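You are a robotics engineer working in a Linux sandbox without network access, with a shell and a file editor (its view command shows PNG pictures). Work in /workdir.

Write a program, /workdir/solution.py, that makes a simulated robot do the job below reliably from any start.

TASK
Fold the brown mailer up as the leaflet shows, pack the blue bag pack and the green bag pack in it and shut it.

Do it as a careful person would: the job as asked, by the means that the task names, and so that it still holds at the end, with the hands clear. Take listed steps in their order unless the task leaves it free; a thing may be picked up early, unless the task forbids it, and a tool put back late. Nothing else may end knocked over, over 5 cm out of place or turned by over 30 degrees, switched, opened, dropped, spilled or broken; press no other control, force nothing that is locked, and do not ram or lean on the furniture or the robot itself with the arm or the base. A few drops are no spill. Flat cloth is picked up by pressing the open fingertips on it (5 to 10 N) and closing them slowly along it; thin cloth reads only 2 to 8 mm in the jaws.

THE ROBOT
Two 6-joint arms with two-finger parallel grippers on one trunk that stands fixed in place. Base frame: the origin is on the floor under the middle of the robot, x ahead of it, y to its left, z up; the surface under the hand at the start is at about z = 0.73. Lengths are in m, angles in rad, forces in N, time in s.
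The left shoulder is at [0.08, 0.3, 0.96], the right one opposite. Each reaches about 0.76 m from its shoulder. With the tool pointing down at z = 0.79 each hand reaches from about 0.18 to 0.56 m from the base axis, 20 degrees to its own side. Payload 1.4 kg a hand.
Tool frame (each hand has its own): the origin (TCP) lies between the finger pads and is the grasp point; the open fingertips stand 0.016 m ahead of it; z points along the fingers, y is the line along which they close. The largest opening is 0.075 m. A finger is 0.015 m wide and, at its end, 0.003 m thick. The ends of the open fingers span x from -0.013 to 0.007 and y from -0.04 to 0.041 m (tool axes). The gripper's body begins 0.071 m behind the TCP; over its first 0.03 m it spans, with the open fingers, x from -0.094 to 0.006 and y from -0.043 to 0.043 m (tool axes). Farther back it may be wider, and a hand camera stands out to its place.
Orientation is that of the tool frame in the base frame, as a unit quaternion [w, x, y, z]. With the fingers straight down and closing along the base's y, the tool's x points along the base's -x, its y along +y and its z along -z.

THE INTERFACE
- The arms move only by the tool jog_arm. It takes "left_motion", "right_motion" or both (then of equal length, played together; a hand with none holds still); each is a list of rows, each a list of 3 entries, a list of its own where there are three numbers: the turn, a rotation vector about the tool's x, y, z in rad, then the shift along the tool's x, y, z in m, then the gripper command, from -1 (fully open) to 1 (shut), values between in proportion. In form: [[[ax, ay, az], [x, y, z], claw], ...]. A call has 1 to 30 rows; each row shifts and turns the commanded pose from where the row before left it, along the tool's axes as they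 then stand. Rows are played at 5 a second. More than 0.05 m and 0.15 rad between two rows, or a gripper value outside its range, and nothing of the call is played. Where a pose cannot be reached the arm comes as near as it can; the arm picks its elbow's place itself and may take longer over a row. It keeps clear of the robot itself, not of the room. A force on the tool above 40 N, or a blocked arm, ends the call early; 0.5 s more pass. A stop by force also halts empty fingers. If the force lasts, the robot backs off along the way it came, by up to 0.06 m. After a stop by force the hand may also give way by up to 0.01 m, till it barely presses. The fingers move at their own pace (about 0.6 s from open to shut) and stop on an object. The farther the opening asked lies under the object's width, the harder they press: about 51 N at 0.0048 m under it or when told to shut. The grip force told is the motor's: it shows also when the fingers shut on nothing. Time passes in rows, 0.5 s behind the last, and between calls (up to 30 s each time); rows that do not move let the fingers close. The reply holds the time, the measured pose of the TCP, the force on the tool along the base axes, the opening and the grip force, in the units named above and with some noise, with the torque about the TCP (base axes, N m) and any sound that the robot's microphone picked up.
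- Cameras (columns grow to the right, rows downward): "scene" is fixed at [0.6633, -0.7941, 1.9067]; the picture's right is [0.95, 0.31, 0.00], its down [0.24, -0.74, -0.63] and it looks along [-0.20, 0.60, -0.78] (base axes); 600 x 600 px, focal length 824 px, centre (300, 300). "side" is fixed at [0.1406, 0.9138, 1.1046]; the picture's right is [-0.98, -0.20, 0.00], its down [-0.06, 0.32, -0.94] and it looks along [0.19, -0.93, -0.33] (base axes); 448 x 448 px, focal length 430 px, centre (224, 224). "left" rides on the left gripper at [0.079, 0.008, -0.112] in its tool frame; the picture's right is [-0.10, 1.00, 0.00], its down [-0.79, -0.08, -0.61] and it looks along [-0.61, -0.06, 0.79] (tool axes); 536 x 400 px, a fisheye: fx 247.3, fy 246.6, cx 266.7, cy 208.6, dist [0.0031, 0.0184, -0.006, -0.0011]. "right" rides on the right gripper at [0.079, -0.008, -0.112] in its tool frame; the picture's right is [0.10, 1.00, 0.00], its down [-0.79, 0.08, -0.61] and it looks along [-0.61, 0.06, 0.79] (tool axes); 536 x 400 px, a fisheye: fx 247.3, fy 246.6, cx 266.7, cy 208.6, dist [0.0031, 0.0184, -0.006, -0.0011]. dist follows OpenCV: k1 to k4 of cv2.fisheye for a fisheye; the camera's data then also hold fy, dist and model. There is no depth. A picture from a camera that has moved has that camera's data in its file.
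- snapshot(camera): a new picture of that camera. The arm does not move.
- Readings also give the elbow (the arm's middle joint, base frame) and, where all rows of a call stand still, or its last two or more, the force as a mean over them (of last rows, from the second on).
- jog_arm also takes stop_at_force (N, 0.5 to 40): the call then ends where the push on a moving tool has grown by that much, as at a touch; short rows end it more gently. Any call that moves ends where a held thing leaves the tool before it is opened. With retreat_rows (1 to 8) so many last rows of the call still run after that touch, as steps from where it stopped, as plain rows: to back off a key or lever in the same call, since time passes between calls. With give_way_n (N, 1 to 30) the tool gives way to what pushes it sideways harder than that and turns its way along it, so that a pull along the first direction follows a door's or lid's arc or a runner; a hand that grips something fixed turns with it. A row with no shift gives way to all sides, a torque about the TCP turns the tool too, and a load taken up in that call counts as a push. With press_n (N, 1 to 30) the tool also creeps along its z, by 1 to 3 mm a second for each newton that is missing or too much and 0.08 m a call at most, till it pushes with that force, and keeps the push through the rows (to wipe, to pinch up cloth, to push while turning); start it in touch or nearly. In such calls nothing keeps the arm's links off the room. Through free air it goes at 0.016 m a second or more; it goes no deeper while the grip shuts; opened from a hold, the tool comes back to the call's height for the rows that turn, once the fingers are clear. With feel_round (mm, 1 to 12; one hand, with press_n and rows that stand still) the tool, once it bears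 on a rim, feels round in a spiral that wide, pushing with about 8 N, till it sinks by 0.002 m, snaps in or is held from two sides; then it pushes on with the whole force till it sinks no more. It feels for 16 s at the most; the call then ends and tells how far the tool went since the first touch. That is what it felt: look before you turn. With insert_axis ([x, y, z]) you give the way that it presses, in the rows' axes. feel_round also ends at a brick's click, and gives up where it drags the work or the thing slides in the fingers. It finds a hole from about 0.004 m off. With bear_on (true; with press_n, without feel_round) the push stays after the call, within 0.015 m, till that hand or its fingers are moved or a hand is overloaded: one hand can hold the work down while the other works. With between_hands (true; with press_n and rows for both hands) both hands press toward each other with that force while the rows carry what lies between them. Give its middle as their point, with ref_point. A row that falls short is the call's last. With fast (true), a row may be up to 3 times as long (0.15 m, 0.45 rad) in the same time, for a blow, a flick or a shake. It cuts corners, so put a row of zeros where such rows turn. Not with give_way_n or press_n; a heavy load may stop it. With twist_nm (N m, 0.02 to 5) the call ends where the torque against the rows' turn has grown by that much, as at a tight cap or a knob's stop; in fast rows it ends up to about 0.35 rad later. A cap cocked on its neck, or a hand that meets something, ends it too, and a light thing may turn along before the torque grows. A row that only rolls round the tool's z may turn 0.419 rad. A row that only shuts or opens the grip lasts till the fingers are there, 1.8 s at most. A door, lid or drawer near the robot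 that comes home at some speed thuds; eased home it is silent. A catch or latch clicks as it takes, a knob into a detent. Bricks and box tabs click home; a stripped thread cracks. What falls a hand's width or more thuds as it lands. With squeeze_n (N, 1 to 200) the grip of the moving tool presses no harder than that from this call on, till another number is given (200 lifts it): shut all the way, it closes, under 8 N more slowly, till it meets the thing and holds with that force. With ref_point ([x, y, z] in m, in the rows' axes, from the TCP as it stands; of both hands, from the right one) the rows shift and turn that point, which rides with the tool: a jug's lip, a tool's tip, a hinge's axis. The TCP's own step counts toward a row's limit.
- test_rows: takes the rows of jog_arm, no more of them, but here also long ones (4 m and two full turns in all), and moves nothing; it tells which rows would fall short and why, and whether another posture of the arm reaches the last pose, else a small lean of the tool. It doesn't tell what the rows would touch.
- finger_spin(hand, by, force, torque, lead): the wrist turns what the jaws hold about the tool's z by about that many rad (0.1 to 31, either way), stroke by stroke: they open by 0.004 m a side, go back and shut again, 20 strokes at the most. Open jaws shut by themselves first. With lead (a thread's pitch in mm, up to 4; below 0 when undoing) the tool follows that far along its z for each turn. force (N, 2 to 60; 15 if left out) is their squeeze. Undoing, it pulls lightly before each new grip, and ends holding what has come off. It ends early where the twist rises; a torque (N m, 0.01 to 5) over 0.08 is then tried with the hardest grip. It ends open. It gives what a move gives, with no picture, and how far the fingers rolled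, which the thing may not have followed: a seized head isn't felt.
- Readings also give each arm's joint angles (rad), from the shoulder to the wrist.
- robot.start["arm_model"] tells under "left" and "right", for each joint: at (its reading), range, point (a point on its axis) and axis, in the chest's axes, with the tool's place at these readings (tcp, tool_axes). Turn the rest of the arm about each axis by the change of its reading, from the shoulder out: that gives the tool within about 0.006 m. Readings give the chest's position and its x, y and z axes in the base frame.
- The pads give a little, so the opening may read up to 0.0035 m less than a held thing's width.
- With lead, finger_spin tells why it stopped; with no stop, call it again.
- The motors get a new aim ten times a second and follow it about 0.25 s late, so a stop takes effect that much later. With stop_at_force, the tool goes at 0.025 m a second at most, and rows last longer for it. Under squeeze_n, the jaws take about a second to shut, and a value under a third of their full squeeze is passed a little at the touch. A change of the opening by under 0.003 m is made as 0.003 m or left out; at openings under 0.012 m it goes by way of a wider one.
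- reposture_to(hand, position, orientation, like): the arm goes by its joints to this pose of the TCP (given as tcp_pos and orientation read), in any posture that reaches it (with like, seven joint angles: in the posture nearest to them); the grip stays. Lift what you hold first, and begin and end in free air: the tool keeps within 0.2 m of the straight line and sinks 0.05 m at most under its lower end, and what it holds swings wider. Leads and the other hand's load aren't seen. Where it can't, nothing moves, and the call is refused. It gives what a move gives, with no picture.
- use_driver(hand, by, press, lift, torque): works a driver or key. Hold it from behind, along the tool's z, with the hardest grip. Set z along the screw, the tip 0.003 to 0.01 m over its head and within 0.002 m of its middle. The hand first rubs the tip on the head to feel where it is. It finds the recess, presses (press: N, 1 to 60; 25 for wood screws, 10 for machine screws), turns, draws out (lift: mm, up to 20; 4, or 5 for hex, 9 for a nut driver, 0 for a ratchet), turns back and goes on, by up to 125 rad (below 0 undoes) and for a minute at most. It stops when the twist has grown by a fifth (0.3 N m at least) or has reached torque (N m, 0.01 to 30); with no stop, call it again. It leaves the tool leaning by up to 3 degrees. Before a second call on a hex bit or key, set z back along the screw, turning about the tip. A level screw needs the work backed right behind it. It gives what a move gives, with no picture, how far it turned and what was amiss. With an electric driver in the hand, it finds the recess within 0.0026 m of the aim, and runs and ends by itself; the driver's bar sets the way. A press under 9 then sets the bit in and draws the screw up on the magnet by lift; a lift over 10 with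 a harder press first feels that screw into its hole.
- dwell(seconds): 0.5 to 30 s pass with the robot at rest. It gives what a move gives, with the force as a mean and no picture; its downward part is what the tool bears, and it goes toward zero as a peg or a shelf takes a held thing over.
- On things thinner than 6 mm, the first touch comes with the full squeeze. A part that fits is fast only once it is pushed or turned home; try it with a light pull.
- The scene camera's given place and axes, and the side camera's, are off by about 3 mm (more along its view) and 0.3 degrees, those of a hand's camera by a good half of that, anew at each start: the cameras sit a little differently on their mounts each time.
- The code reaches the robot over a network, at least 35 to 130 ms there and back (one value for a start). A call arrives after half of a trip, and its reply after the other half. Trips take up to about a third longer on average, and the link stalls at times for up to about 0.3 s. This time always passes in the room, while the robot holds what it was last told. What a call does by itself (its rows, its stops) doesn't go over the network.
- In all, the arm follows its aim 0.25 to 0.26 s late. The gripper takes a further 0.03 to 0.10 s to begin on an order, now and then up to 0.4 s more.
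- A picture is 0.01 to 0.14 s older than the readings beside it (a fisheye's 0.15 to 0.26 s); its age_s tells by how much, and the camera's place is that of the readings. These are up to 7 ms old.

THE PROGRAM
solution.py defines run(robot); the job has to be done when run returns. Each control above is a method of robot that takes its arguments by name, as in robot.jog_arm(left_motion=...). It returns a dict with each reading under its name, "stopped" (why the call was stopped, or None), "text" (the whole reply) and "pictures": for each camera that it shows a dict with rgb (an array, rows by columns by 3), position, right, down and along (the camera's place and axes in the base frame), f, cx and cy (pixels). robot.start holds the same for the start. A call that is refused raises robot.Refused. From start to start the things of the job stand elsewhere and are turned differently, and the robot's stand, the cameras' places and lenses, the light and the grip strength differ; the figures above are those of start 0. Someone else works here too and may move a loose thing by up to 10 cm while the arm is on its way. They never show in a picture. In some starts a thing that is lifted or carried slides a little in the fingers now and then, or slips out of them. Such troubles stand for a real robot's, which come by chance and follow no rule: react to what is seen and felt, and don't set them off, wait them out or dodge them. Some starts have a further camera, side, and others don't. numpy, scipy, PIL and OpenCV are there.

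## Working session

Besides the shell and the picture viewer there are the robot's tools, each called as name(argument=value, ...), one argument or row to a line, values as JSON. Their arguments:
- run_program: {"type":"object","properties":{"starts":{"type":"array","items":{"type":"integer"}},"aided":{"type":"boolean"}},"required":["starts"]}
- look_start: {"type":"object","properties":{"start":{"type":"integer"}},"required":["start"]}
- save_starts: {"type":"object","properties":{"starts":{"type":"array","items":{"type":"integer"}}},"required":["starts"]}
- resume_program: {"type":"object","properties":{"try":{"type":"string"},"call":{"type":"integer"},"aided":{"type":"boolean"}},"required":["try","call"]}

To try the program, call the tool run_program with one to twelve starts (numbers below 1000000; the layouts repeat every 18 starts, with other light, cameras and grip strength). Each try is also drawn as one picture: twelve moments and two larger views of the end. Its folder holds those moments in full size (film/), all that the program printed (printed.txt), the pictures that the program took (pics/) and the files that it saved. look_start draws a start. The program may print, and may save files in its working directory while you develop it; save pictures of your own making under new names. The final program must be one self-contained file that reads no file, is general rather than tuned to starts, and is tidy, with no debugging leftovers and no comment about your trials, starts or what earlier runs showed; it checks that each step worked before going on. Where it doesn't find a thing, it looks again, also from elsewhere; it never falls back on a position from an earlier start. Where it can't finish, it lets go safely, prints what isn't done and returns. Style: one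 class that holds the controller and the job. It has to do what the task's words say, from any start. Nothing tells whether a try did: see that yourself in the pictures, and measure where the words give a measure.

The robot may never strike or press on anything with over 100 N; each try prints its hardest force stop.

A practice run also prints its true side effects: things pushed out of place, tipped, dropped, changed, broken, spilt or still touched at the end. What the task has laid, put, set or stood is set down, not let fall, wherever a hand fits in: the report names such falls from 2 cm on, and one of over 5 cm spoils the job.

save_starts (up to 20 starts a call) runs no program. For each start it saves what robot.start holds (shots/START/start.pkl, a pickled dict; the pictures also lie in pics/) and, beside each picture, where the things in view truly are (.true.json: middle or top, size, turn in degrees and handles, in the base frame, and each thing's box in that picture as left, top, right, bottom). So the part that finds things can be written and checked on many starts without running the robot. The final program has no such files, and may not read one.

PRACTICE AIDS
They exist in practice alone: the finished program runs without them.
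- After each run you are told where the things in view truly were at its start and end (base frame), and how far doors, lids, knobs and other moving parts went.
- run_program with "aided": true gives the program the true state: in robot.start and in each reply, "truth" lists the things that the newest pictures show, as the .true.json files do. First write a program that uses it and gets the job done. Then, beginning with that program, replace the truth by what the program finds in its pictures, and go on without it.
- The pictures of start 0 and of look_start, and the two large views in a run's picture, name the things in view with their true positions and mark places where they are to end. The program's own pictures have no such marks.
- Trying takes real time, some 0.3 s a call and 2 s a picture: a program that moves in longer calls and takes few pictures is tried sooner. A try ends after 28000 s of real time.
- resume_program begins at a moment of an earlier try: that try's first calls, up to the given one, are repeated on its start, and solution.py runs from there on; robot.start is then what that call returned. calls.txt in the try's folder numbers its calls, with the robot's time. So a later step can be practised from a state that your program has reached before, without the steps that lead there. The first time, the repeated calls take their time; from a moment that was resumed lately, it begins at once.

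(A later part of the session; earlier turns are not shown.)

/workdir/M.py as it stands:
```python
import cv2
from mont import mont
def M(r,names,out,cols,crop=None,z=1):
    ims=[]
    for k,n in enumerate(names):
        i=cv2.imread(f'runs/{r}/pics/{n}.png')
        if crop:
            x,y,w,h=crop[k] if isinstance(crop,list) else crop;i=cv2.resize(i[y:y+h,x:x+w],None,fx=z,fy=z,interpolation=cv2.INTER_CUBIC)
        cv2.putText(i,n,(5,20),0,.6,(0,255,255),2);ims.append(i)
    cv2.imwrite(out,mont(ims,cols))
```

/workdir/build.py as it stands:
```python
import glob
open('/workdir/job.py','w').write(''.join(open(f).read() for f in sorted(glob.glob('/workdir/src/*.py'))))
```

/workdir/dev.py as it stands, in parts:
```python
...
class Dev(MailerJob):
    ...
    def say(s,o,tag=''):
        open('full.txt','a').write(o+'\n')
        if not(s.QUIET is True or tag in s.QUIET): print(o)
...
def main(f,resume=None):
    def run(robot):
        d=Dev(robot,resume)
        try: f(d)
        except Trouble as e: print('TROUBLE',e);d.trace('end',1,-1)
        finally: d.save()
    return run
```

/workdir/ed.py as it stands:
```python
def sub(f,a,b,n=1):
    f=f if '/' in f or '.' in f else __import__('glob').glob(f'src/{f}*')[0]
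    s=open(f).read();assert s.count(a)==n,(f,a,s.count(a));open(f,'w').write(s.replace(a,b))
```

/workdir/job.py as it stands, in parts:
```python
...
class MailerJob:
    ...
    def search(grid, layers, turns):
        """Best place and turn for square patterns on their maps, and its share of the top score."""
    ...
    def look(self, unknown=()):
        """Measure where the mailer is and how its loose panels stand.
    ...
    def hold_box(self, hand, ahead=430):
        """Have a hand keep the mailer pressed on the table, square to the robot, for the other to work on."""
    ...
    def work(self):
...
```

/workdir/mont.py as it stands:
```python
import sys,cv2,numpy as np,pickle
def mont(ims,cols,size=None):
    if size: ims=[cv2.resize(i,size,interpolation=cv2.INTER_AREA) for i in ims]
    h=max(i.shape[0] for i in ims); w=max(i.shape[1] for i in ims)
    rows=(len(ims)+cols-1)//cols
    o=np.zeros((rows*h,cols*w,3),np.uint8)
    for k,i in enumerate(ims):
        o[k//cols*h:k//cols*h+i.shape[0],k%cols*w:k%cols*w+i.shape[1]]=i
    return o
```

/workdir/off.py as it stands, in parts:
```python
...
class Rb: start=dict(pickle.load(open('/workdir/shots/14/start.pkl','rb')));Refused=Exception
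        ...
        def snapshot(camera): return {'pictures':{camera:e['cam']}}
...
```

```bash
cd /workdir && for r in runs/085_* runs/091_*; do echo $r; grep -E '^\[[0-9]+\] (down|held|pressed)' $r/full.txt | tail -3 | sed -E 's/ (L|R)(fe|be|o|t|i)=[0-9]+\??//g' | cut -c1-260; done 2>&1 | head -90
```

```text
runs/085_start52
[409] down -3.8 r[-15.3   3.7  72.1] F[-3.8  0.1  4. ] w50.5 l[60.1  0.7 38.8] F[6.  1.1 3.7] w0.0 | [446 -63 101] z-0 t0 back=91 front=90 Lw=103 lid=72 Rw=103 tuck=116
[412] held r[-61.6  10.8  59.9] F[-2.5  4.6 15.3] w50.0 l[59.5  0.3 39.3] F[1.2 1.7 2.1] w0.0 | [444 -95 107] z-0 t0 back=91 front=89 Lw=103 lid=92 Rw=103 tuck=88
[419] pressed r[-27.2   7.3  60. ] F[ 0.5  2.1 13.9] w0.0 | [445 -93 107] z-0 t0 back=91 front=89 Lw=103 lid=92 Rw=103 tuck=88
runs/085_start53
[422] down -2.6 r[-16.9   2.5  70.6] F[-4.6 -0.4  4.4] w50.5 l[59.4 -2.1 39.7] F[5.5 0.7 2. ] w0.0 | [458 -50 101] z-0 t0 back=90 front=90 Lw=103 lid=74 Rw=103 tuck=116
[425] held r[-58.   10.   61.4] F[-1.   3.9 16.8] w50.1 l[58.7 -3.5 40.1] F[1.7 1.4 2.3] w0.0 | [458 -80 105] z-0 t0 back=91 front=89 Lw=103 lid=88 Rw=103 tuck=91
[432] pressed r[-21.6   6.9  58.2] F[-0.3  1.4 13.2] w0.0 | [459 -80 105] z-0 t0 back=91 front=89 Lw=103 lid=91 Rw=103 tuck=88
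runs/085_start54
[412] down -4.0 r[-15.5   2.6  70.9] F[-3.9  0.1  3.6] w50.6 l[58.8 -2.5 39.1] F[8.1 2.6 2.9] w0.0 | [452 -40  99] z-0 t0 back=90 front=90 Lw=103 lid=75 Rw=103 tuck=116
[415] held r[-59.4   9.8  60.2] F[-1.5  3.9 15.3] w49.9 l[57.7 -4.4 40.2] F[1.3 2.  2.2] w0.0 | [450 -71 103] z-0 t0 back=91 front=89 Lw=103 lid=92 Rw=103 tuck=88
[422] pressed r[-24.2   6.5  60.3] F[-0.6  1.7 14.3] w0.0 | [450 -70 103] z-0 t0 back=91 front=89 Lw=103? lid=92 Rw=103 tuck=88
runs/085_start55
runs/085_start56
[398] down -1.9 r[-17.5   3.4  70.8] F[-5.6 -0.7  4.3] w50.6 l[57.7 -1.5 43.2] F[7.8 3.2 2. ] w0.0 | [455 -57  99] z-0 t0 back=91 front=90 Lw=103 lid=73 Rw=103 tuck=116
[401] held r[-61.5   7.8  60.2] F[-2.7  2.2 15.7] w49.9 l[56.  -0.9 43.2] F[2.1 1.5 2.1] w0.0 | [452 -85 103] z-0 t0 back=91 front=89 Lw=103 lid=92 Rw=103 tuck=88
[408] pressed r[-26.    5.9  60.2] F[-2.   1.2 15.2] w0.0 | [452 -84 103] z-0 t0 back=91 front=89 Lw=103 lid=92 Rw=103 tuck=88
runs/085_start57
[398] down -3.9 r[-15.9   2.8  69.7] F[-4.  -0.3  4.1] w50.3 l[58.6 -2.6 42.9] F[6.9 1.7 3. ] w0.0 | [454 -42 100] z-0 t0 back=91 front=90 Lw=103 lid=76 Rw=103 tuck=116
[401] held r[-56.5   7.8  58.5] F[-1.8  3.8 15.9] w50.0 l[58.1 -2.8 43. ] F[1.3 1.7 2.3] w0.0 | [454 -73 101] z-0 t0 back=91 front=89 Lw=103 lid=92 Rw=103 tuck=88
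[408] pressed r[-22.3   5.5  59. ] F[-0.9  4.1 14.8] w0.0 | [454 -72 101] z-0 t0 back=91 front=89 Lw=103 lid=92 Rw=103 tuck=88
runs/085_start58
[411] down -2.2 r[-17.1   3.4  71.4] F[-4.2  0.1  5.6] w50.6 l[58.1 -3.3 37.7] F[7.5 0.8 2.5] w0.0 | [438 -61  99] z-0 t0 back=91 front=90 Lw=103 lid=71 Rw=103 tuck=116
[415] held r[-63.2  10.2  59.2] F[-3.7  4.8 17. ] w49.8 l[60.  -0.5 43.1] F[-1.7 -2.  -2.6] w0.0 | [435 -90 103] z-0 t0 back=91 front=89 Lw=103 lid=92 Rw=103 tuck=88
[424] pressed r[-28.5   6.8  59.4] F[-0.3  1.5 15.8] w0.0 | [435 -89 102] z-0 t0 back=91 front=89 Lw=103 lid=92 Rw=103 tuck=88
runs/085_start59
[437] down -2.6 r[-16.5   4.2  72.1] F[-3.8  0.1  5.1] w50.5 l[58.1  0.4 38.9] F[7.7 2.2 3.5] w0.0 | [456 -54 103] z-0 t0 back=91 front=90 Lw=103 lid=70 Rw=103? tuck=116
[441] held r[-60.4  10.9  59.8] F[-2.2  4.1 15.8] w49.8 l[58.1 -1.1 43.6] F[-2.4 -1.7 -3.1] w0.0 | [454 -83 106] z-0 t0 back=91 front=89 Lw=103 lid=92 Rw=103? tuck=88
[450] pressed r[-27.2   6.1  59.7] F[-0.8  2.1 14.6] w0.0 | [455 -82 106] z-0 t0 back=91 front=89 Lw=103 lid=92 Rw=103? tuck=88
runs/085_start60
[429] down -0.7 r[-17.6  -2.   74.2] F[-3.3 -0.1  3.7] w50.4 l[57.1  1.4 43.5] F[4.8 0.2 1.4] w0.0 | [454 -41 102] z-0 t0 back=90 front=90 Lw=103 lid=73 Rw=103 tuck=116
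[432] held r[-60.    7.4  60.2] F[-2.1  3.2 16. ] w49.9 l[56.8  1.6 42.9] F[2.  0.8 2.6] w0.0 | [449 -71 104] z-0 t0 back=91 front=89 Lw=103 lid=92 Rw=103 tuck=88
[439] pressed r[-24.5   5.7  60.2] F[ 0.4  0.6 14.3] w0.0 | [450 -70 104] z-0 t0 back=91 front=89 Lw=103 lid=92 Rw=103 tuck=88
runs/085_start61
[428] down -0.8 r[-18.5   1.9  71.7] F[-3.9 -0.7  4.8] w50.6 l[58.2 -0.4 40.3] F[8.1 0.9 3. ] w0.0 | [446 -55 100] z-0 t0 back=90 front=90 Lw=103 lid=74 Rw=103 tuck=116
[431] held r[-62.3   4.7  63.2] F[-4.1  3.5 15.7] w49.8 l[56.8 -2.2 40.6] F[1.5 2.4 2.1] w0.0 | [444 -82 103] z-0 t0 back=91 front=89 Lw=103 lid=92 Rw=103 tuck=88
[438] pressed r[-27.1   2.6  62.5] F[-1.6  3.2 14.6] w0.0 | [445 -81 103] z-0 t0 back=91 front=89 Lw=103 lid=92 Rw=103 tuck=88
runs/085_start62
[388] down -2.2 r[-16.3   0.9  73.9] F[-3.7 -0.5  4.4] w50.3 l[59.  -1.4 41.7] F[6.3 1.6 2.7] w0.0 | [452 -53 100] z-0 t0 back=91 front=90 Lw=103 lid=73 Rw=103 tuck=116
[391] held r[-58.7   7.3  59.6] F[-1.3  2.7 14.8] w50.0 l[58.3 -2.6 42.4] F[0.7 0.9 1.9] w0.0 | [450 -87 103] z-0 t0 back=91 front=89 Lw=103 lid=92 Rw=103 tuck=88
[398] pressed r[-25.    6.8  59.3] F[ 0.1  0.5 12.3] w0.0 | [450 -86 103] z-0 t0 back=91 front=89 Lw=103 lid=92 Rw=103 tuck=88
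runs/085_start63
[403] down -3.7 r[-16.7   2.   68.1] F[-4.9 -0.6  3.9] w50.5 l[58.  -3.3 41.4] F[7.  2.2 3.4] w0.0 | [448 -60  99] z-0 t0 back=91 front=90 Lw=103 lid=76 Rw=103 tuck=116
[406] held r[-58.7   4.3  60.4] F[-2.6  5.2 16.7] w49.9 l[55.9 -1.6 41.3] F[0.9 1.1 1. ] w0.0 | [448 -90 100] z-0 t0 back=91 front=89 Lw=103 lid=92 Rw=103 tuck=88
[413] pressed r[-26.    3.9  60.2] F[-1.1  4.8 16. ] w0.0 | [448 -89 100] z-0 t0 back=91 front=89 Lw=103 lid=92 Rw=103 tuck=88
runs/091_start1005
[395] down -1.4 r[-16.9   2.5  74.5] F[-4.4 -1.   5. ] w50.3 l[58.  -2.7 41.6] F[7.  0.8 2.7] w0.0 | [449 -52 101] z-0 t0 back=91 front=90 Lw=103 lid=70 Rw=103 tuck=116
[398] held r[-64.3  11.5  59.8] F[-2.6  3.7 15.5] w49.8 l[57.  -1.6 41.3] F[0.8 0.8 1.1] w0.0 | [447 -83 103] z-0 t0 back=91 front=89 Lw=103 lid=92 Rw=103 tuck=88
[405] pressed r[-28.2   7.9  59.6] F[-0.8  2.7 13.3] w0.0 | [447 -80 102] z-0 t0 back=91 front=89 Lw=103 lid=92 Rw=103 tuck=88
runs/091_start1011
runs/091_start1012
[395] down -2.7 r[-17.2   2.1  69.4] F[-4.2 -0.6  4.3] w50.5 l[58.2 -1.8 39. ] F[7.5 2.8 3.5] w0.0 | [460 -57 101] z-0 t0 back=91 front=90 Lw=103 lid=72 Rw=103 tuck=116
[399] held r[-63.    9.2  59.3] F[-2.4  3.8 16.5] w49.8 l[58.6 -1.5 44.3] F[-0.7 -1.5 -2.5] w0.0 | [458 -88 102] z-0 t0 back=91 front=89 Lw=103 lid=92 Rw=103 tuck=88
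[408] pressed r[-28.4   5.8  59.1] F[-0.7  1.5 14.5] w0.0 | [459 -87 102] z-0 t0 back=91 front=89 Lw=103 lid=92 Rw=103 tuck=88
runs/091_start1014
[416] down 0.0 r[-18.6   0.   74.1] F[-4.2 -0.6  4.6] w50.4 l[55.5 -1.2 43. ] F[7.2 2.1 1.8] w0.0 | [450 -55  99] z-0 t0 back=91 front=90 Lw=103 lid=69 Rw=103 tuck=116
[420] held r[-60.   10.9  59.4] F[-2.6  2.8 16.2] w49.3 l[60.9  2.6 41.2] F[-1.3 -0.6 -3.5] w0.0 | [444 -85 102] z-0 t0 back=91 front=89 Lw=103 lid=92 Rw=103 tuck=88
[429] pressed r[-25.    6.9  59.3] F[-0.2  1.5 14.4] w0.0 | [444 -84 102] z-0 t0 back=91 front=89 Lw=103 lid=92 Rw=103 tuck=88
runs/091_start1015
[434] down -3.1 r[-16.2  -2.9  70.9] F[-5.  -1.3  4.2] w50.6 l[60.3  3.1 31.6] F[7.9 2.2 2.3] w0.0 | [444 -59 105] z-0 t0 back=90 front=90 Lw=103 lid=76 Rw=103 tuck=116
[437] held r[-57.5   2.6  61.8] F[-3.3  5.5 16.7] w49.9 l[57.6  0.5 33.7] F[1.2 0.8 2.8] w0.0 | [444 -85 111] z-0 t0 back=91 front=89 Lw=103 lid=92 Rw=103 tuck=88
[444] pressed r[-22.1  -4.   61.8] F[-0.  -0.6  2.2] w0.0 | [449 -82 111] z-0 t0 back=91 front=89 Lw=103 lid=92 Rw=103 tuck=88
runs/091_start1016
[389] down 0.4 r[-20.    1.9  70.8] F[-3.7 -0.6  3.4] w50.5 l[55.2 -0.3 41.5] F[6.6 2.3 2.2] w0.0 | [450 -58 100] z-0 t0 back=91 front=90 Lw=103 lid=73 Rw=103 tuck=116
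[392] held r[-56.7  10.4  59.2] F[-3.   4.  15.1] w49.9 l[53.8 -0.3 42.3] F[1.7 1.9 2.2] w0.0 | [446 -85 102] z-0 t0 back=91 front=89 Lw=103 lid=92 Rw=103 tuck=88
[399] pressed r[-22.3   8.3  59.5] F[-1.   1.7 14.1] w0.0 | [446 -85 102] z-0 t0 back=91 front=89 Lw=103 lid=92 Rw=103? tuck=88
runs/091_start30
[456] down 1.6 r[-20.    0.3  74.3] F[-4.1 -1.6  4.2] w50.6 l[55.6 -0.5 39.1] F[6.4 1.  2.6] w0.0 | [451 -61 101] z-0 t0 back=90 front=90 Lw=103 lid=72 Rw=103 tuck=116
[459] held r[-63.2  13.3  59.5] F[-3.1  3.6 17.9] w49.9 l[52.4 -0.1 40.3] F[0.9 1.  1.2] w0.0 | [444 -88 104] z-0 t0 back=91 front=89 Lw=103 lid=92 Rw=103 tuck=88
[466] pressed r[-27.5  10.8  58.6] F[-1.4  2.3 15.3] w0.0 | [445 -86 104] z-0 t0 back=91 front=89 Lw=103 lid=92 Rw=103 tuck=88
runs/091_start55
[416] down -2.1 r[-18.6   0.5  67.7] F[-3.5 -1.8  3.8] w50.7 l[57.6  1.  38.6] F[6.7 0.8 2.5] w0.0 | [452 -42 100] z-0 t0 back=90 front=90 Lw=103 lid=76 Rw=103 tuck=116
[419] held r[-59.7   5.4  59.7] F[-3.   3.5 17.1] w50.1 l[57.4  0.8 39.5] F[2.  0.3 1.6] w0.0 | [451 -73 102] z-0 t0 back=91 front=89 Lw=103 lid=92 Rw=103 tuck=88
[426] pressed r[-27.6   3.7  59.3] F[-0.8  0.6 15. ] w0.0 | [452 -71 101] z-0 t0 back=91 front=89 Lw=103 lid=92 Rw=103 tuck=88
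```

```bash
cd /workdir && ls runs/114_start95/pics runs/115_start95/pics runs/115_start95/film runs/113_start95/pics; cat runs/115_start95/calls.txt | tail -5
```

```text
runs/113_start95/pics:
459_scene.json
459_scene.png
460_left.json
460_left.png
461_right.json
461_right.png

runs/114_start95/pics:
461_scene.json
461_scene.png
462_left.json
462_left.png
463_right.json
463_right.png

runs/115_start95/film:
00_1135s.png
01_1135s.png
02_1135s.png
03_1142s.png
04_1142s.png
05_1142s.png
06_1142s.png
07_1142s.png
08_1142s.png
09_1142s.png
10_1142s.png
11_1142s.png

runs/115_start95/pics:
462_scene.json
462_scene.png
463_left.json
463_left.png
464_right.json
464_right.png
404 1137.6 s jog_arm
405 1141.6 s jog_arm
406 1141.7 s snapshot
407 1141.7 s snapshot
408 1141.8 s snapshot
```

```bash
cd /workdir
cat > ears.py <<'E'
import re,glob,sys
for r in sorted(sum((glob.glob(f'runs/{k}_*') for k in sys.argv[1:]),[])):
    try: L=open(r+'/full.txt').read().splitlines()
    except: continue
    o=r[5:].ljust(14)
    for i,l in enumerate(L):
        m=re.match(r'\[\d+\] ear ([\d.]+) ([lr])\[([^\]]*)\] F\[([^\]]*)\]',l)
        if m:
            x=float(m[3].split()[0]);k=m[2].upper()+('fe' if x<0 else 'be')
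            b=re.search(k+r'=(\d+)',l)
            nx=next((n for n in L[i+1:i+6] if ' look ' in n),'')
            s=re.search(k+r'=(-?\d+)\((-?\d+)\)',nx)
            o+=f" | {k} d{float(m[1]):4.1f} {b and b[1]} see {s and s[1]}({s and s[2]})"
    print(o)
E
python ears.py 067 074 085 091
```

```text
067_start36    | Lbe d 0.2 149 see 88(91)
067_start37    | Lfe d 0.1 138 see 88(83) | Rbe d 1.4 147 see 88(90)
067_start38    | Rbe d 4.8 144 see 88(88)
067_start39    | Lbe d 1.5 146 see 89(90)
067_start40    | Rfe d 0.1 134 see 88(82) | Rbe d 2.8 142 see 88(87)
067_start41    | Lfe d 0.7 138 see 88(84) | Rbe d 1.3 147 see 90(90)
067_start42    | Rbe d 4.8 140 see 88(85)
067_start43    | Rfe d 1.0 139 see 88(84) | Rbe d 0.6 144 see 88(88)
067_start44    | Rbe d 1.7 145 see 88(88)
067_start45    | Lfe d 0.5 136 see 88(83) | Lbe d 0.6 148 see 88(90) | Rbe d 2.9 146 see 88(89)
067_start46    | Rbe d 1.9 148 see 88(90)
067_start47   
074_start38    | Lfe d 4.5 143 see 88(87) | Lbe d46.7 15 see 2(2) | Lbe d 6.2 148 see 88(90) | Rfe d 3.2 144 see 88(87) | Rbe d 1.9 151 see 88(92)
074_start39    | Lfe d 2.5 142 see 88(86) | Lbe d34.9 58 see 33(29) | Lbe d 6.9 148 see 88(90) | Rfe d 4.1 143 see 88(87) | Rbe d 6.5 150 see 88(90)
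074_start40    | Lfe d 2.0 140 see 88(86) | Lbe d43.0 46 see 24(22) | Lbe d 6.4 148 see 88(90) | Rfe d 2.6 143 see 88(87) | Rbe d 3.8 144 see 88(87)
074_start41    | Lfe d 3.1 149 see 88(91) | Lbe d48.5 20 see 5(5) | Lbe d 8.1 146 see 88(89) | Rfe d 4.4 142 see 88(86) | Rbe d 5.4 146 see 90(89)
074_start46    | Lfe d 4.4 140 see 88(85) | Lbe d39.1 31 see 12(12) | Lbe d13.2 153 see 88(93) | Rfe d 3.9 137 see 88(83) | Rbe d 2.4 146 see 88(89)
074_start47    | Lfe d 4.7 137 see 89(83) | Lbe d 2.5 146 see 88(89) | Rfe d 4.6 149 see 88(90) | Rbe d 4.5 150 see 88(91)
074_start48    | Lfe d 2.8 143 see 88(87) | Lbe d 5.7 149 see 88(90) | Rfe d 3.3 141 see 88(85) | Rbe d 1.1 145 see 88(88)
074_start49    | Lfe d 3.3 142 see 88(86) | Lbe d50.7 14 see 2(2) | Lbe d 7.8 154 see 88(94) | Rfe d 2.3 140 see 88(85) | Rbe d 6.0 144 see 88(87)
074_start50    | Lfe d 2.3 146 see 88(89) | Lbe d52.7 20 see 6(4) | Lbe d 8.5 151 see 88(92) | Rfe d 2.2 143 see 88(87) | Rbe d 2.3 144 see 88(88)
074_start51    | Lfe d 2.7 140 see 88(85) | Lbe d 4.8 150 see 88(91) | Rfe d 3.0 139 see 88(84) | Rbe d 5.0 146 see 88(89)
085_start52    | Lfe d 3.7 149 see 88(90) | Lbe d 4.7 148 see 88(90) | Rfe d 3.2 143 see 88(86) | Rbe d 5.2 144 see 92(87)
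085_start53    | Lfe d 3.4 143 see 88(87) | Lbe d 2.1 146 see 88(89) | Rfe d 4.5 150 see 88(92) | Rbe d 1.9 144 see 88(87)
085_start54    | Lfe d 2.4 137 see 88(83) | Lbe d 3.0 151 see 88(92) | Rfe d 4.6 149 see 88(90) | Rbe d 5.5 148 see 88(90)
085_start55   
085_start56    | Lfe d 2.9 134 see 88(82) | Lbe d 1.4 142 see 88(87) | Rfe d 3.4 141 see 88(86) | Rbe d 3.0 147 see 88(89)
085_start57    | Lfe d 2.9 144 see 88(87) | Lbe d 7.2 152 see 88(92) | Rfe d 6.3 151 see 88(92) | Rbe d 3.9 147 see 88(89)
085_start58    | Lfe d 3.2 145 see 88(88) | Lbe d 4.0 148 see 88(90) | Rfe d 2.6 140 see 88(86) | Rbe d 6.4 146 see 88(88)
085_start59    | Lfe d 2.4 143 see 88(87) | Lbe d 1.8 145 see 88(88) | Rfe d 4.2 146 see 88(88) | Rbe d 4.1 146 see 91(89)
085_start60    | Lfe d 4.2 141 see 88(86) | Lbe d 3.9 144 see 88(88) | Rfe d 3.6 144 see 88(87) | Rbe d 5.9 150 see 88(91)
085_start61    | Lfe d 4.4 144 see 88(88) | Lbe d 0.9 147 see 88(90) | Rfe d 2.2 142 see 88(86) | Rbe d 6.2 150 see 88(91)
085_start62    | Lfe d 3.4 144 see 88(87) | Lbe d 6.5 146 see 88(88) | Rfe d 2.9 141 see 88(85) | Rbe d 1.5 146 see 88(88)
085_start63    | Lfe d 2.8 141 see 88(86) | Lbe d 2.2 148 see 88(90) | Rfe d 3.8 145 see 88(88) | Rbe d 2.8 144 see 88(88)
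091_start1005  | Lfe d 2.1 144 see 88(87) | Lbe d 5.4 146 see 88(89) | Rfe d 3.4 143 see 88(87) | Rbe d 5.7 149 see 88(91)
091_start1011  | Lfe d 2.6 142 see 88(86) | Lbe d 7.6 19 see 19(19) | Lbe d12.3 18 see 18(18) | Lbe d17.7 20 see 22(19) | Lbe d19.3 22 see 25(22) | Lbe d22.5 25 see 28(25)
091_start1012  | Lfe d 1.5 143 see 88(87) | Lbe d 5.8 148 see 88(90) | Rfe d 2.6 144 see 88(87) | Rbe d 7.1 148 see 88(89)
091_start1014  | Lfe d 3.6 148 see 88(90) | Lbe d 5.1 147 see 88(89) | Rfe d 2.3 140 see 88(85) | Rbe d 1.4 145 see 88(88)
091_start1015  | Lfe d 3.5 142 see 88(87) | Lbe d 3.6 150 see 89(91) | Rfe d 2.1 139 see 88(85) | Rbe d 4.9 151 see 88(91)
091_start1016  | Lfe d 3.0 147 see 88(89) | Lbe d 4.5 147 see 88(90) | Rfe d 2.4 139 see 88(84) | Rbe d 4.8 147 see 88(89)
091_start30    | Lfe d 4.3 147 see 88(88) | Lbe d 2.1 146 see 88(90) | Rfe d 4.8 144 see 88(87) | Rbe d 1.4 145 see 88(88)
091_start55    | Lfe d 4.5 148 see 88(90) | Lbe d 3.5 148 see 88(90) | Rfe d 2.2 142 see 88(86) | Rbe d 5.2 146 see 88(88)
```

```bash
cd /workdir && cat > solution.py <<'E'
def run(robot):
    T={}
    s=robot.start
    for k in s:
        if k.split('_')[0] in('left','right'): print(k,s[k])
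    for c in('scene','left','right'):
        t=robot.snapshot(camera=c)['truth']
        for x in (t['things'] if isinstance(t,dict) else t): T[x['name']]=x
    for n,x in T.items():
        if n=='brown mailer': print(n,x['centre'],x.get('size'),x['yaw'],x.get('tilt'))
        elif 'ear' in n or 'front' in n or 'back' in n: print(n,x['now'],x['centre'])
E
cp solution.py old/probe_ear.py
```

```text
(no output)
```

resume_program(
  try="111_start93",
  call=204,
  aided=true,
)

```text
start 93: the program ran to its end; ended at 584 s after 3 calls; force stops 0; side effects: order box front is still touched; picture: runs/116_start93/film.png
truly, at the start (base frame, m): brown mailer middle [0.485, -0.023, 0.731], turned -90.0 degrees; blue bag pack middle [0.484, 0.349, 0.738], turned 135.0 degrees; brown mailer inside top [0.489, -0.023, 0.733], turned -90.0 degrees; green bag pack middle [0.613, -0.371, 0.738], turned -159.0 degrees; brown mailer left front ear middle [0.404, 0.091, 0.731], turned to -0.0 degrees (shut 90.0, open 0.0); brown mailer front wall middle [0.402, -0.023, 0.731], turned to 0.0 degrees (shut 90.0, open 0.0); brown mailer left outer wall middle [0.486, 0.1, 0.731], turned to -0.0 degrees (shut 90.0, open 0.0); brown mailer left wall top middle [0.486, 0.133, 0.731], turned to 0.0 degrees (shut 90.0, open 0.0); brown mailer left inner wall middle [0.486, 0.165, 0.731], turned to 0.0 degrees (shut 90.0, open 0.0); brown mailer left back ear middle [0.568, 0.09, 0.731], turned to 0.0 degrees (shut 90.0, open 0.0); brown mailer right front ear middle [0.403, -0.137, 0.731], turned to -0.0 degrees (shut 90.0, open 0.0); brown mailer back wall middle [0.569, -0.023, 0.731], turned to -0.0 degrees (shut 90.0, open 0.0); brown mailer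 right outer wall middle [0.485, -0.146, 0.731], turned to -0.0 degrees (shut 90.0, open 0.0); brown mailer right wall top middle [0.485, -0.179, 0.731], turned to 0.0 degrees (shut 90.0, open 0.0); brown mailer left lid wing middle [0.652, 0.08, 0.731], turned to 0.0 degrees (shut 90.0, open 0.0); brown mailer right back ear middle [0.567, -0.137, 0.731], turned to 0.0 degrees (shut 90.0, open 0.0)
truly, at the end (base frame, m): brown mailer middle [0.444, -0.012, 0.732], turned -90.0 degrees; blue bag pack middle [0.418, 0.464, 0.738], turned -179.0 degrees; brown mailer inside top [0.448, -0.012, 0.733], turned -90.0 degrees; green bag pack middle [0.422, -0.476, 0.738], turned -179.0 degrees; brown mailer left front ear middle [0.412, 0.083, 0.76], turned to 76.8 degrees (shut 90.0, open 0.0); brown mailer front wall middle [0.389, -0.013, 0.761], turned to 87.9 degrees (shut 90.0, open 0.0); brown mailer left outer wall middle [0.443, 0.111, 0.732], turned to 0.4 degrees (shut 90.0, open 0.0); brown mailer left back ear middle [0.483, 0.079, 0.765], turned to 86.7 degrees (shut 90.0, open 0.0); brown mailer left wall top middle [0.443, 0.144, 0.732], turned to 0.4 degrees (shut 90.0, open 0.0); brown mailer back wall middle [0.507, -0.012, 0.76], turned to 74.0 degrees (shut 90.0, open 0.0); brown mailer left inner wall middle [0.443, 0.176, 0.732], turned to 0.2 degrees (shut 90.0, open 0.0); brown mailer left lid wing middle [0.529, 0.092, 0.839], turned to 0.0 degrees (shut 90.0, open 0.0); brown mailer lid middle [0.53, -0.011, 0.839], turned to -0.8 degrees (shut 90.0, open 0.0); brown mailer right front ear middle [0.387, -0.126, 0.76], turned to -8.0 degrees (shut 90.0, open 0.0); brown mailer right outer wall middle [0.445, -0.135, 0.733], turned to 0.2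 degrees (shut 90.0, open 0.0); brown mailer right back ear middle [0.51, -0.125, 0.759], turned to -6.8 degrees (shut 90.0, open 0.0)
truly, parts that move: brown mailer left front ear turns from 90 (shut) to 0 (open) degrees: -0 at the start, -18.9 to 129.3 on the way, 76.8 at the end; brown mailer front wall turns from 90 (shut) to 0 (open) degrees: 0 at the start, 0 to 144.8 on the way, 87.9 at the end; brown mailer left outer wall turns from 90 (shut) to 0 (open) degrees: -0 at the start, -0.3 to 2.2 on the way, 0.4 at the end; brown mailer left wall top turns from 90 (shut) to 0 (open) degrees: 0 at the start, 0 to 0.4 on the way, 0.4 at the end; brown mailer left inner wall turns from 90 (shut) to 0 (open) degrees: 0 at the start, 0 to 0.2 on the way, 0.2 at the end; brown mailer left back ear turns from 90 (shut) to 0 (open) degrees: 0 at the start, -15.2 to 145.3 on the way, 86.7 at the end; brown mailer right front ear turns from 90 (shut) to 0 (open) degrees: -0 at the start, -18.9 to -0 on the way, -8 at the end; brown mailer back wall turns from 90 (shut) to 0 (open) degrees: -0 at the start, -0 to 148.8 on the way, 74 at the end
left_tcp_pos [0.3863, 0.049, 0.7809]
left_orientation [0.199, 0.69, 0.672, -0.181]
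left_wrist_force [-0.7, -0.4, 16.8]
left_ft_torque [0.43, -0.05, -0.03]
left_grip_width 0.0026
left_finger_force 60.2
left_joint angles [0.562, 0.583, 0.0, 1.937, 0.295, 1.127, -0.962]
left_elbow [0.2001, 0.212, 1.1801]
right_tcp_pos [0.3125, -0.3954, 0.9264]
right_orientation [-0.007, 0.042, 0.974, 0.223]
right_wrist_force [-2.4, 2.2, -0.7]
right_ft_torque [0.0, -0.07, 0.02]
right_grip_width 0.0304
right_finger_force 0.0
right_joint angles [-0.525, 0.363, 0.0, 1.689, 1.323, 1.182, -0.485]
right_elbow [0.158, -0.3572, 1.2071]
brown mailer [0.444, -0.012, 0.732] [0.186, 0.108, 0.003] -90.0 0
brown mailer left front ear 76.8 [0.412, 0.083, 0.76]
brown mailer front wall 87.9 [0.389, -0.013, 0.761]
brown mailer left back ear 86.7 [0.483, 0.079, 0.765]
brown mailer back wall 74.0 [0.507, -0.012, 0.76]
brown mailer right front ear -8.0 [0.387, -0.126, 0.76]
brown mailer right back ear -6.8 [0.51, -0.125, 0.759]
```

```bash
cd /workdir; sed -n 160,197p runs/111_start93/calls.txt | tr '\n' ';'; python -c "
from M import M
M('111_start93',['196_scene','197_left','198_right','205_scene','206_left','213_scene','214_left','221_scene','222_left'],'v/a.png',3)
"
```

```text
160 420.3 s jog_arm;161 445.9 s dwell;162 449.9 s jog_arm;163 453.0 s jog_arm;164 455.4 s jog_arm;165 460.2 s jog_arm;166 460.3 s snapshot;167 460.4 s snapshot;168 460.5 s snapshot;169 464.8 s jog_arm;170 466.2 s jog_arm;171 470.4 s jog_arm;172 472.4 s jog_arm;173 473.7 s jog_arm;174 475.1 s jog_arm;175 475.2 s snapshot;176 475.3 s snapshot;177 481.9 s jog_arm;178 485.1 s jog_arm;179 510.6 s dwell;180 513.0 s jog_arm;181 516.6 s jog_arm;182 516.7 s snapshot;183 516.8 s snapshot;184 523.7 s jog_arm;185 528.5 s jog_arm;186 554.0 s dwell;187 556.6 s jog_arm;188 560.2 s jog_arm;189 560.3 s snapshot;190 560.4 s snapshot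;191 564.1 s jog_arm;192 565.5 s jog_arm;193 569.9 s jog_arm;194 570.0 s snapshot;195 570.1 s snapshot;196 570.2 s snapshot;197 574.3 s jog_arm;
```

View /workdir/v/a.png

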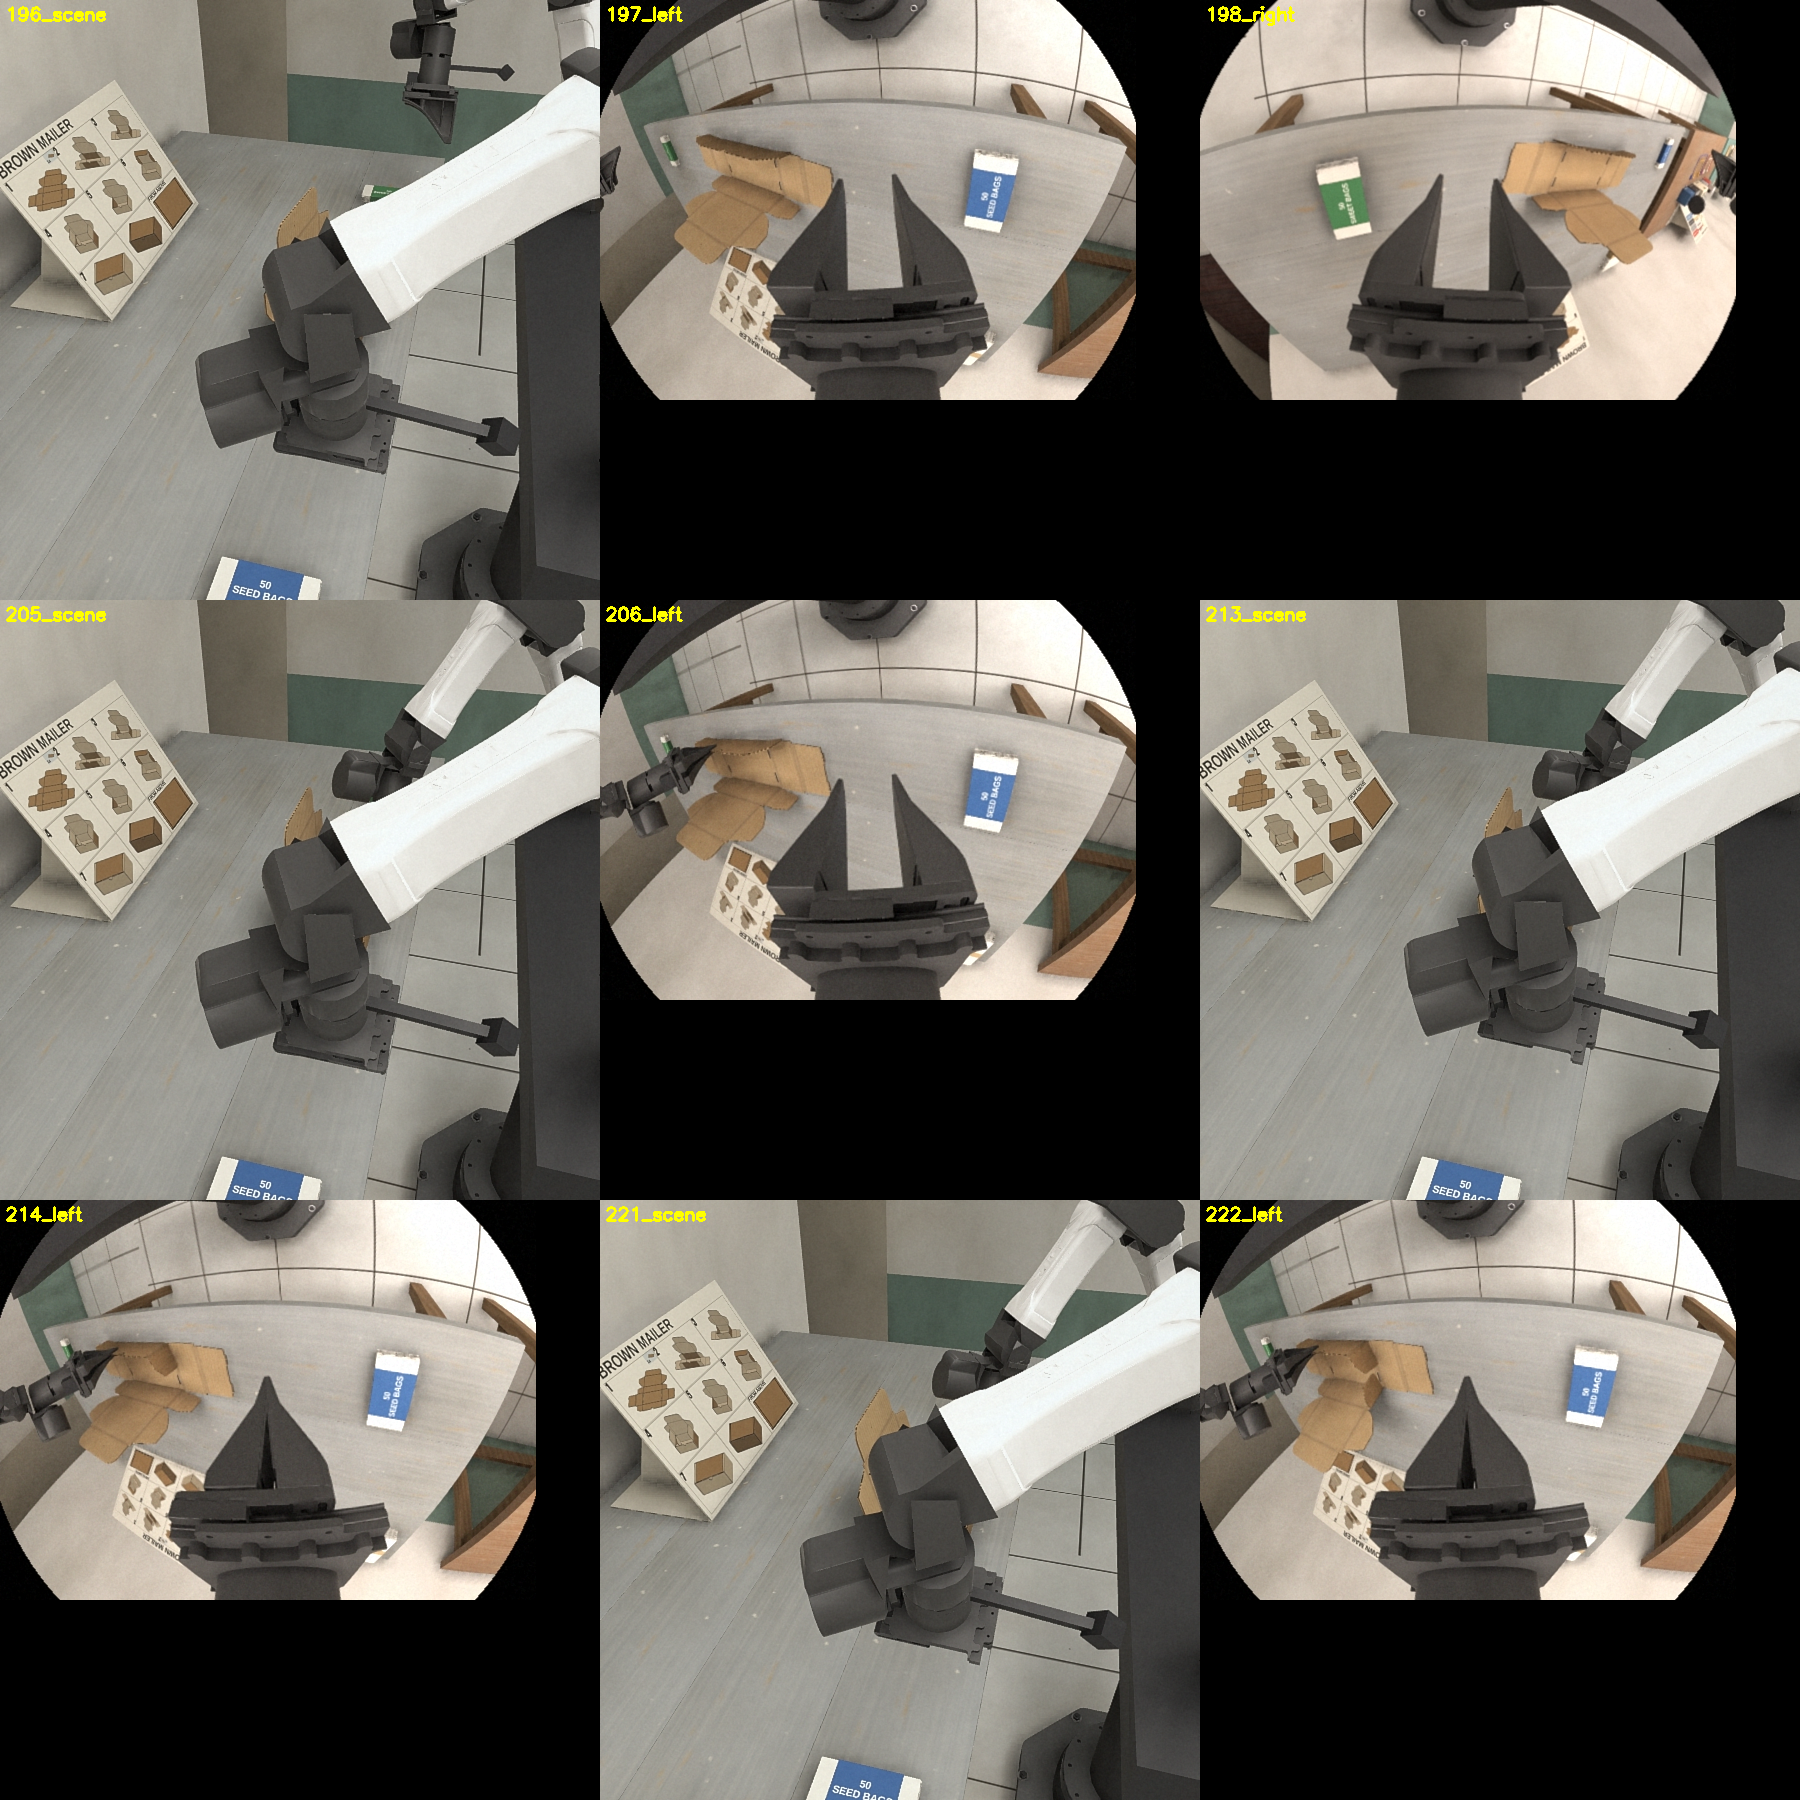

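```bash
cd /workdir && python - <<'E'
from ed import sub
sub('6_sides','def fold_ear(self, hand, end):','def fold_ear(self, hand, end, further=0):')
sub('6_sides','np.linspace(10, 142 + 6 * end, 11)','np.linspace(10, 144 + 4 * end + further, 11)')
sub('6_sides','''        self.hold_box(-hand)
        for _ in range(2):
            if self.angle['back'] < 86:
''','''        self.hold_box(-hand)
        if self.attempt and self.angle['outer', hand] < 40:
            for end in (-1, 1):
                self.fold_ear(hand, end, 3 + 3 * self.attempt)
                self.look()
        for _ in range(2):
            if self.angle['back'] < 86:
''')
sub('6_sides','''        The front wall has to lean out a little meanwhile, or the side's top comes to rest on it."""''',
'''        The front wall has to lean out a little meanwhile, or the side's top comes to rest on it.
        An ear that stands out over the flap keeps it down, so the ears are bent further if it did not rise."""''')
E
python build.py; rm -f counter.txt; cat > exp1.py <<'E'
import sys,fcntl; sys.path.insert(0,'/workdir')
import dev
from dev import *
def ticket():
    with open('/workdir/counter.txt','a+') as f:
        fcntl.flock(f,fcntl.LOCK_EX);f.seek(0);n=len(f.read());f.write('x');return n
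# per run: offsets for (Lfe,Lbe,Rfe,Rbe), wing holds (L,R)
PLAN=[((-18,0,8,8),(10,6)),((-15,0,12,12),(6,10)),((8,8,-18,0),(8,3)),((12,12,-15,0),(3,8)),
      ((0,-18,16,16),(10,12)),((16,16,0,-18),(12,10)),((-22,0,0,12),(8,8)),((12,0,-22,0),(6,6)),
      ((0,-24,12,0),(10,10)),((0,12,0,-24),(8,6)),((-12,-12,20,0),(12,12)),((0,20,-12,-12),(6,8))]
class Exp(Dev):
    def fold_ear(s,hand,end,further=0):
        Dev.fold_ear(s,hand,end,further+s.plan[0][(hand<0)*2+(end>0)]*(1 if not further else .5 if s.plan[0][(hand<0)*2+(end>0)]<0 else 0))
    def wait(s,t):
        f=sys._getframe(1)
        if f.f_code.co_name=='fold_wing': t=s.plan[1][f.f_locals['hand']<0]
        Dev.wait(s,t)
dev.Dev=Exp;Dev=Exp.__mro__[1]
def f(d):
    d.plan=PLAN[ticket()%12];print('plan',d.plan);d.say(f'PLAN {d.plan}','x') if 0 else None
    d.QUIET=True
    d.work()
run=main(f)
E
cp exp1.py solution.py; python -c "import solution"; rm -f counter.txt
```

```text
(no output)
```

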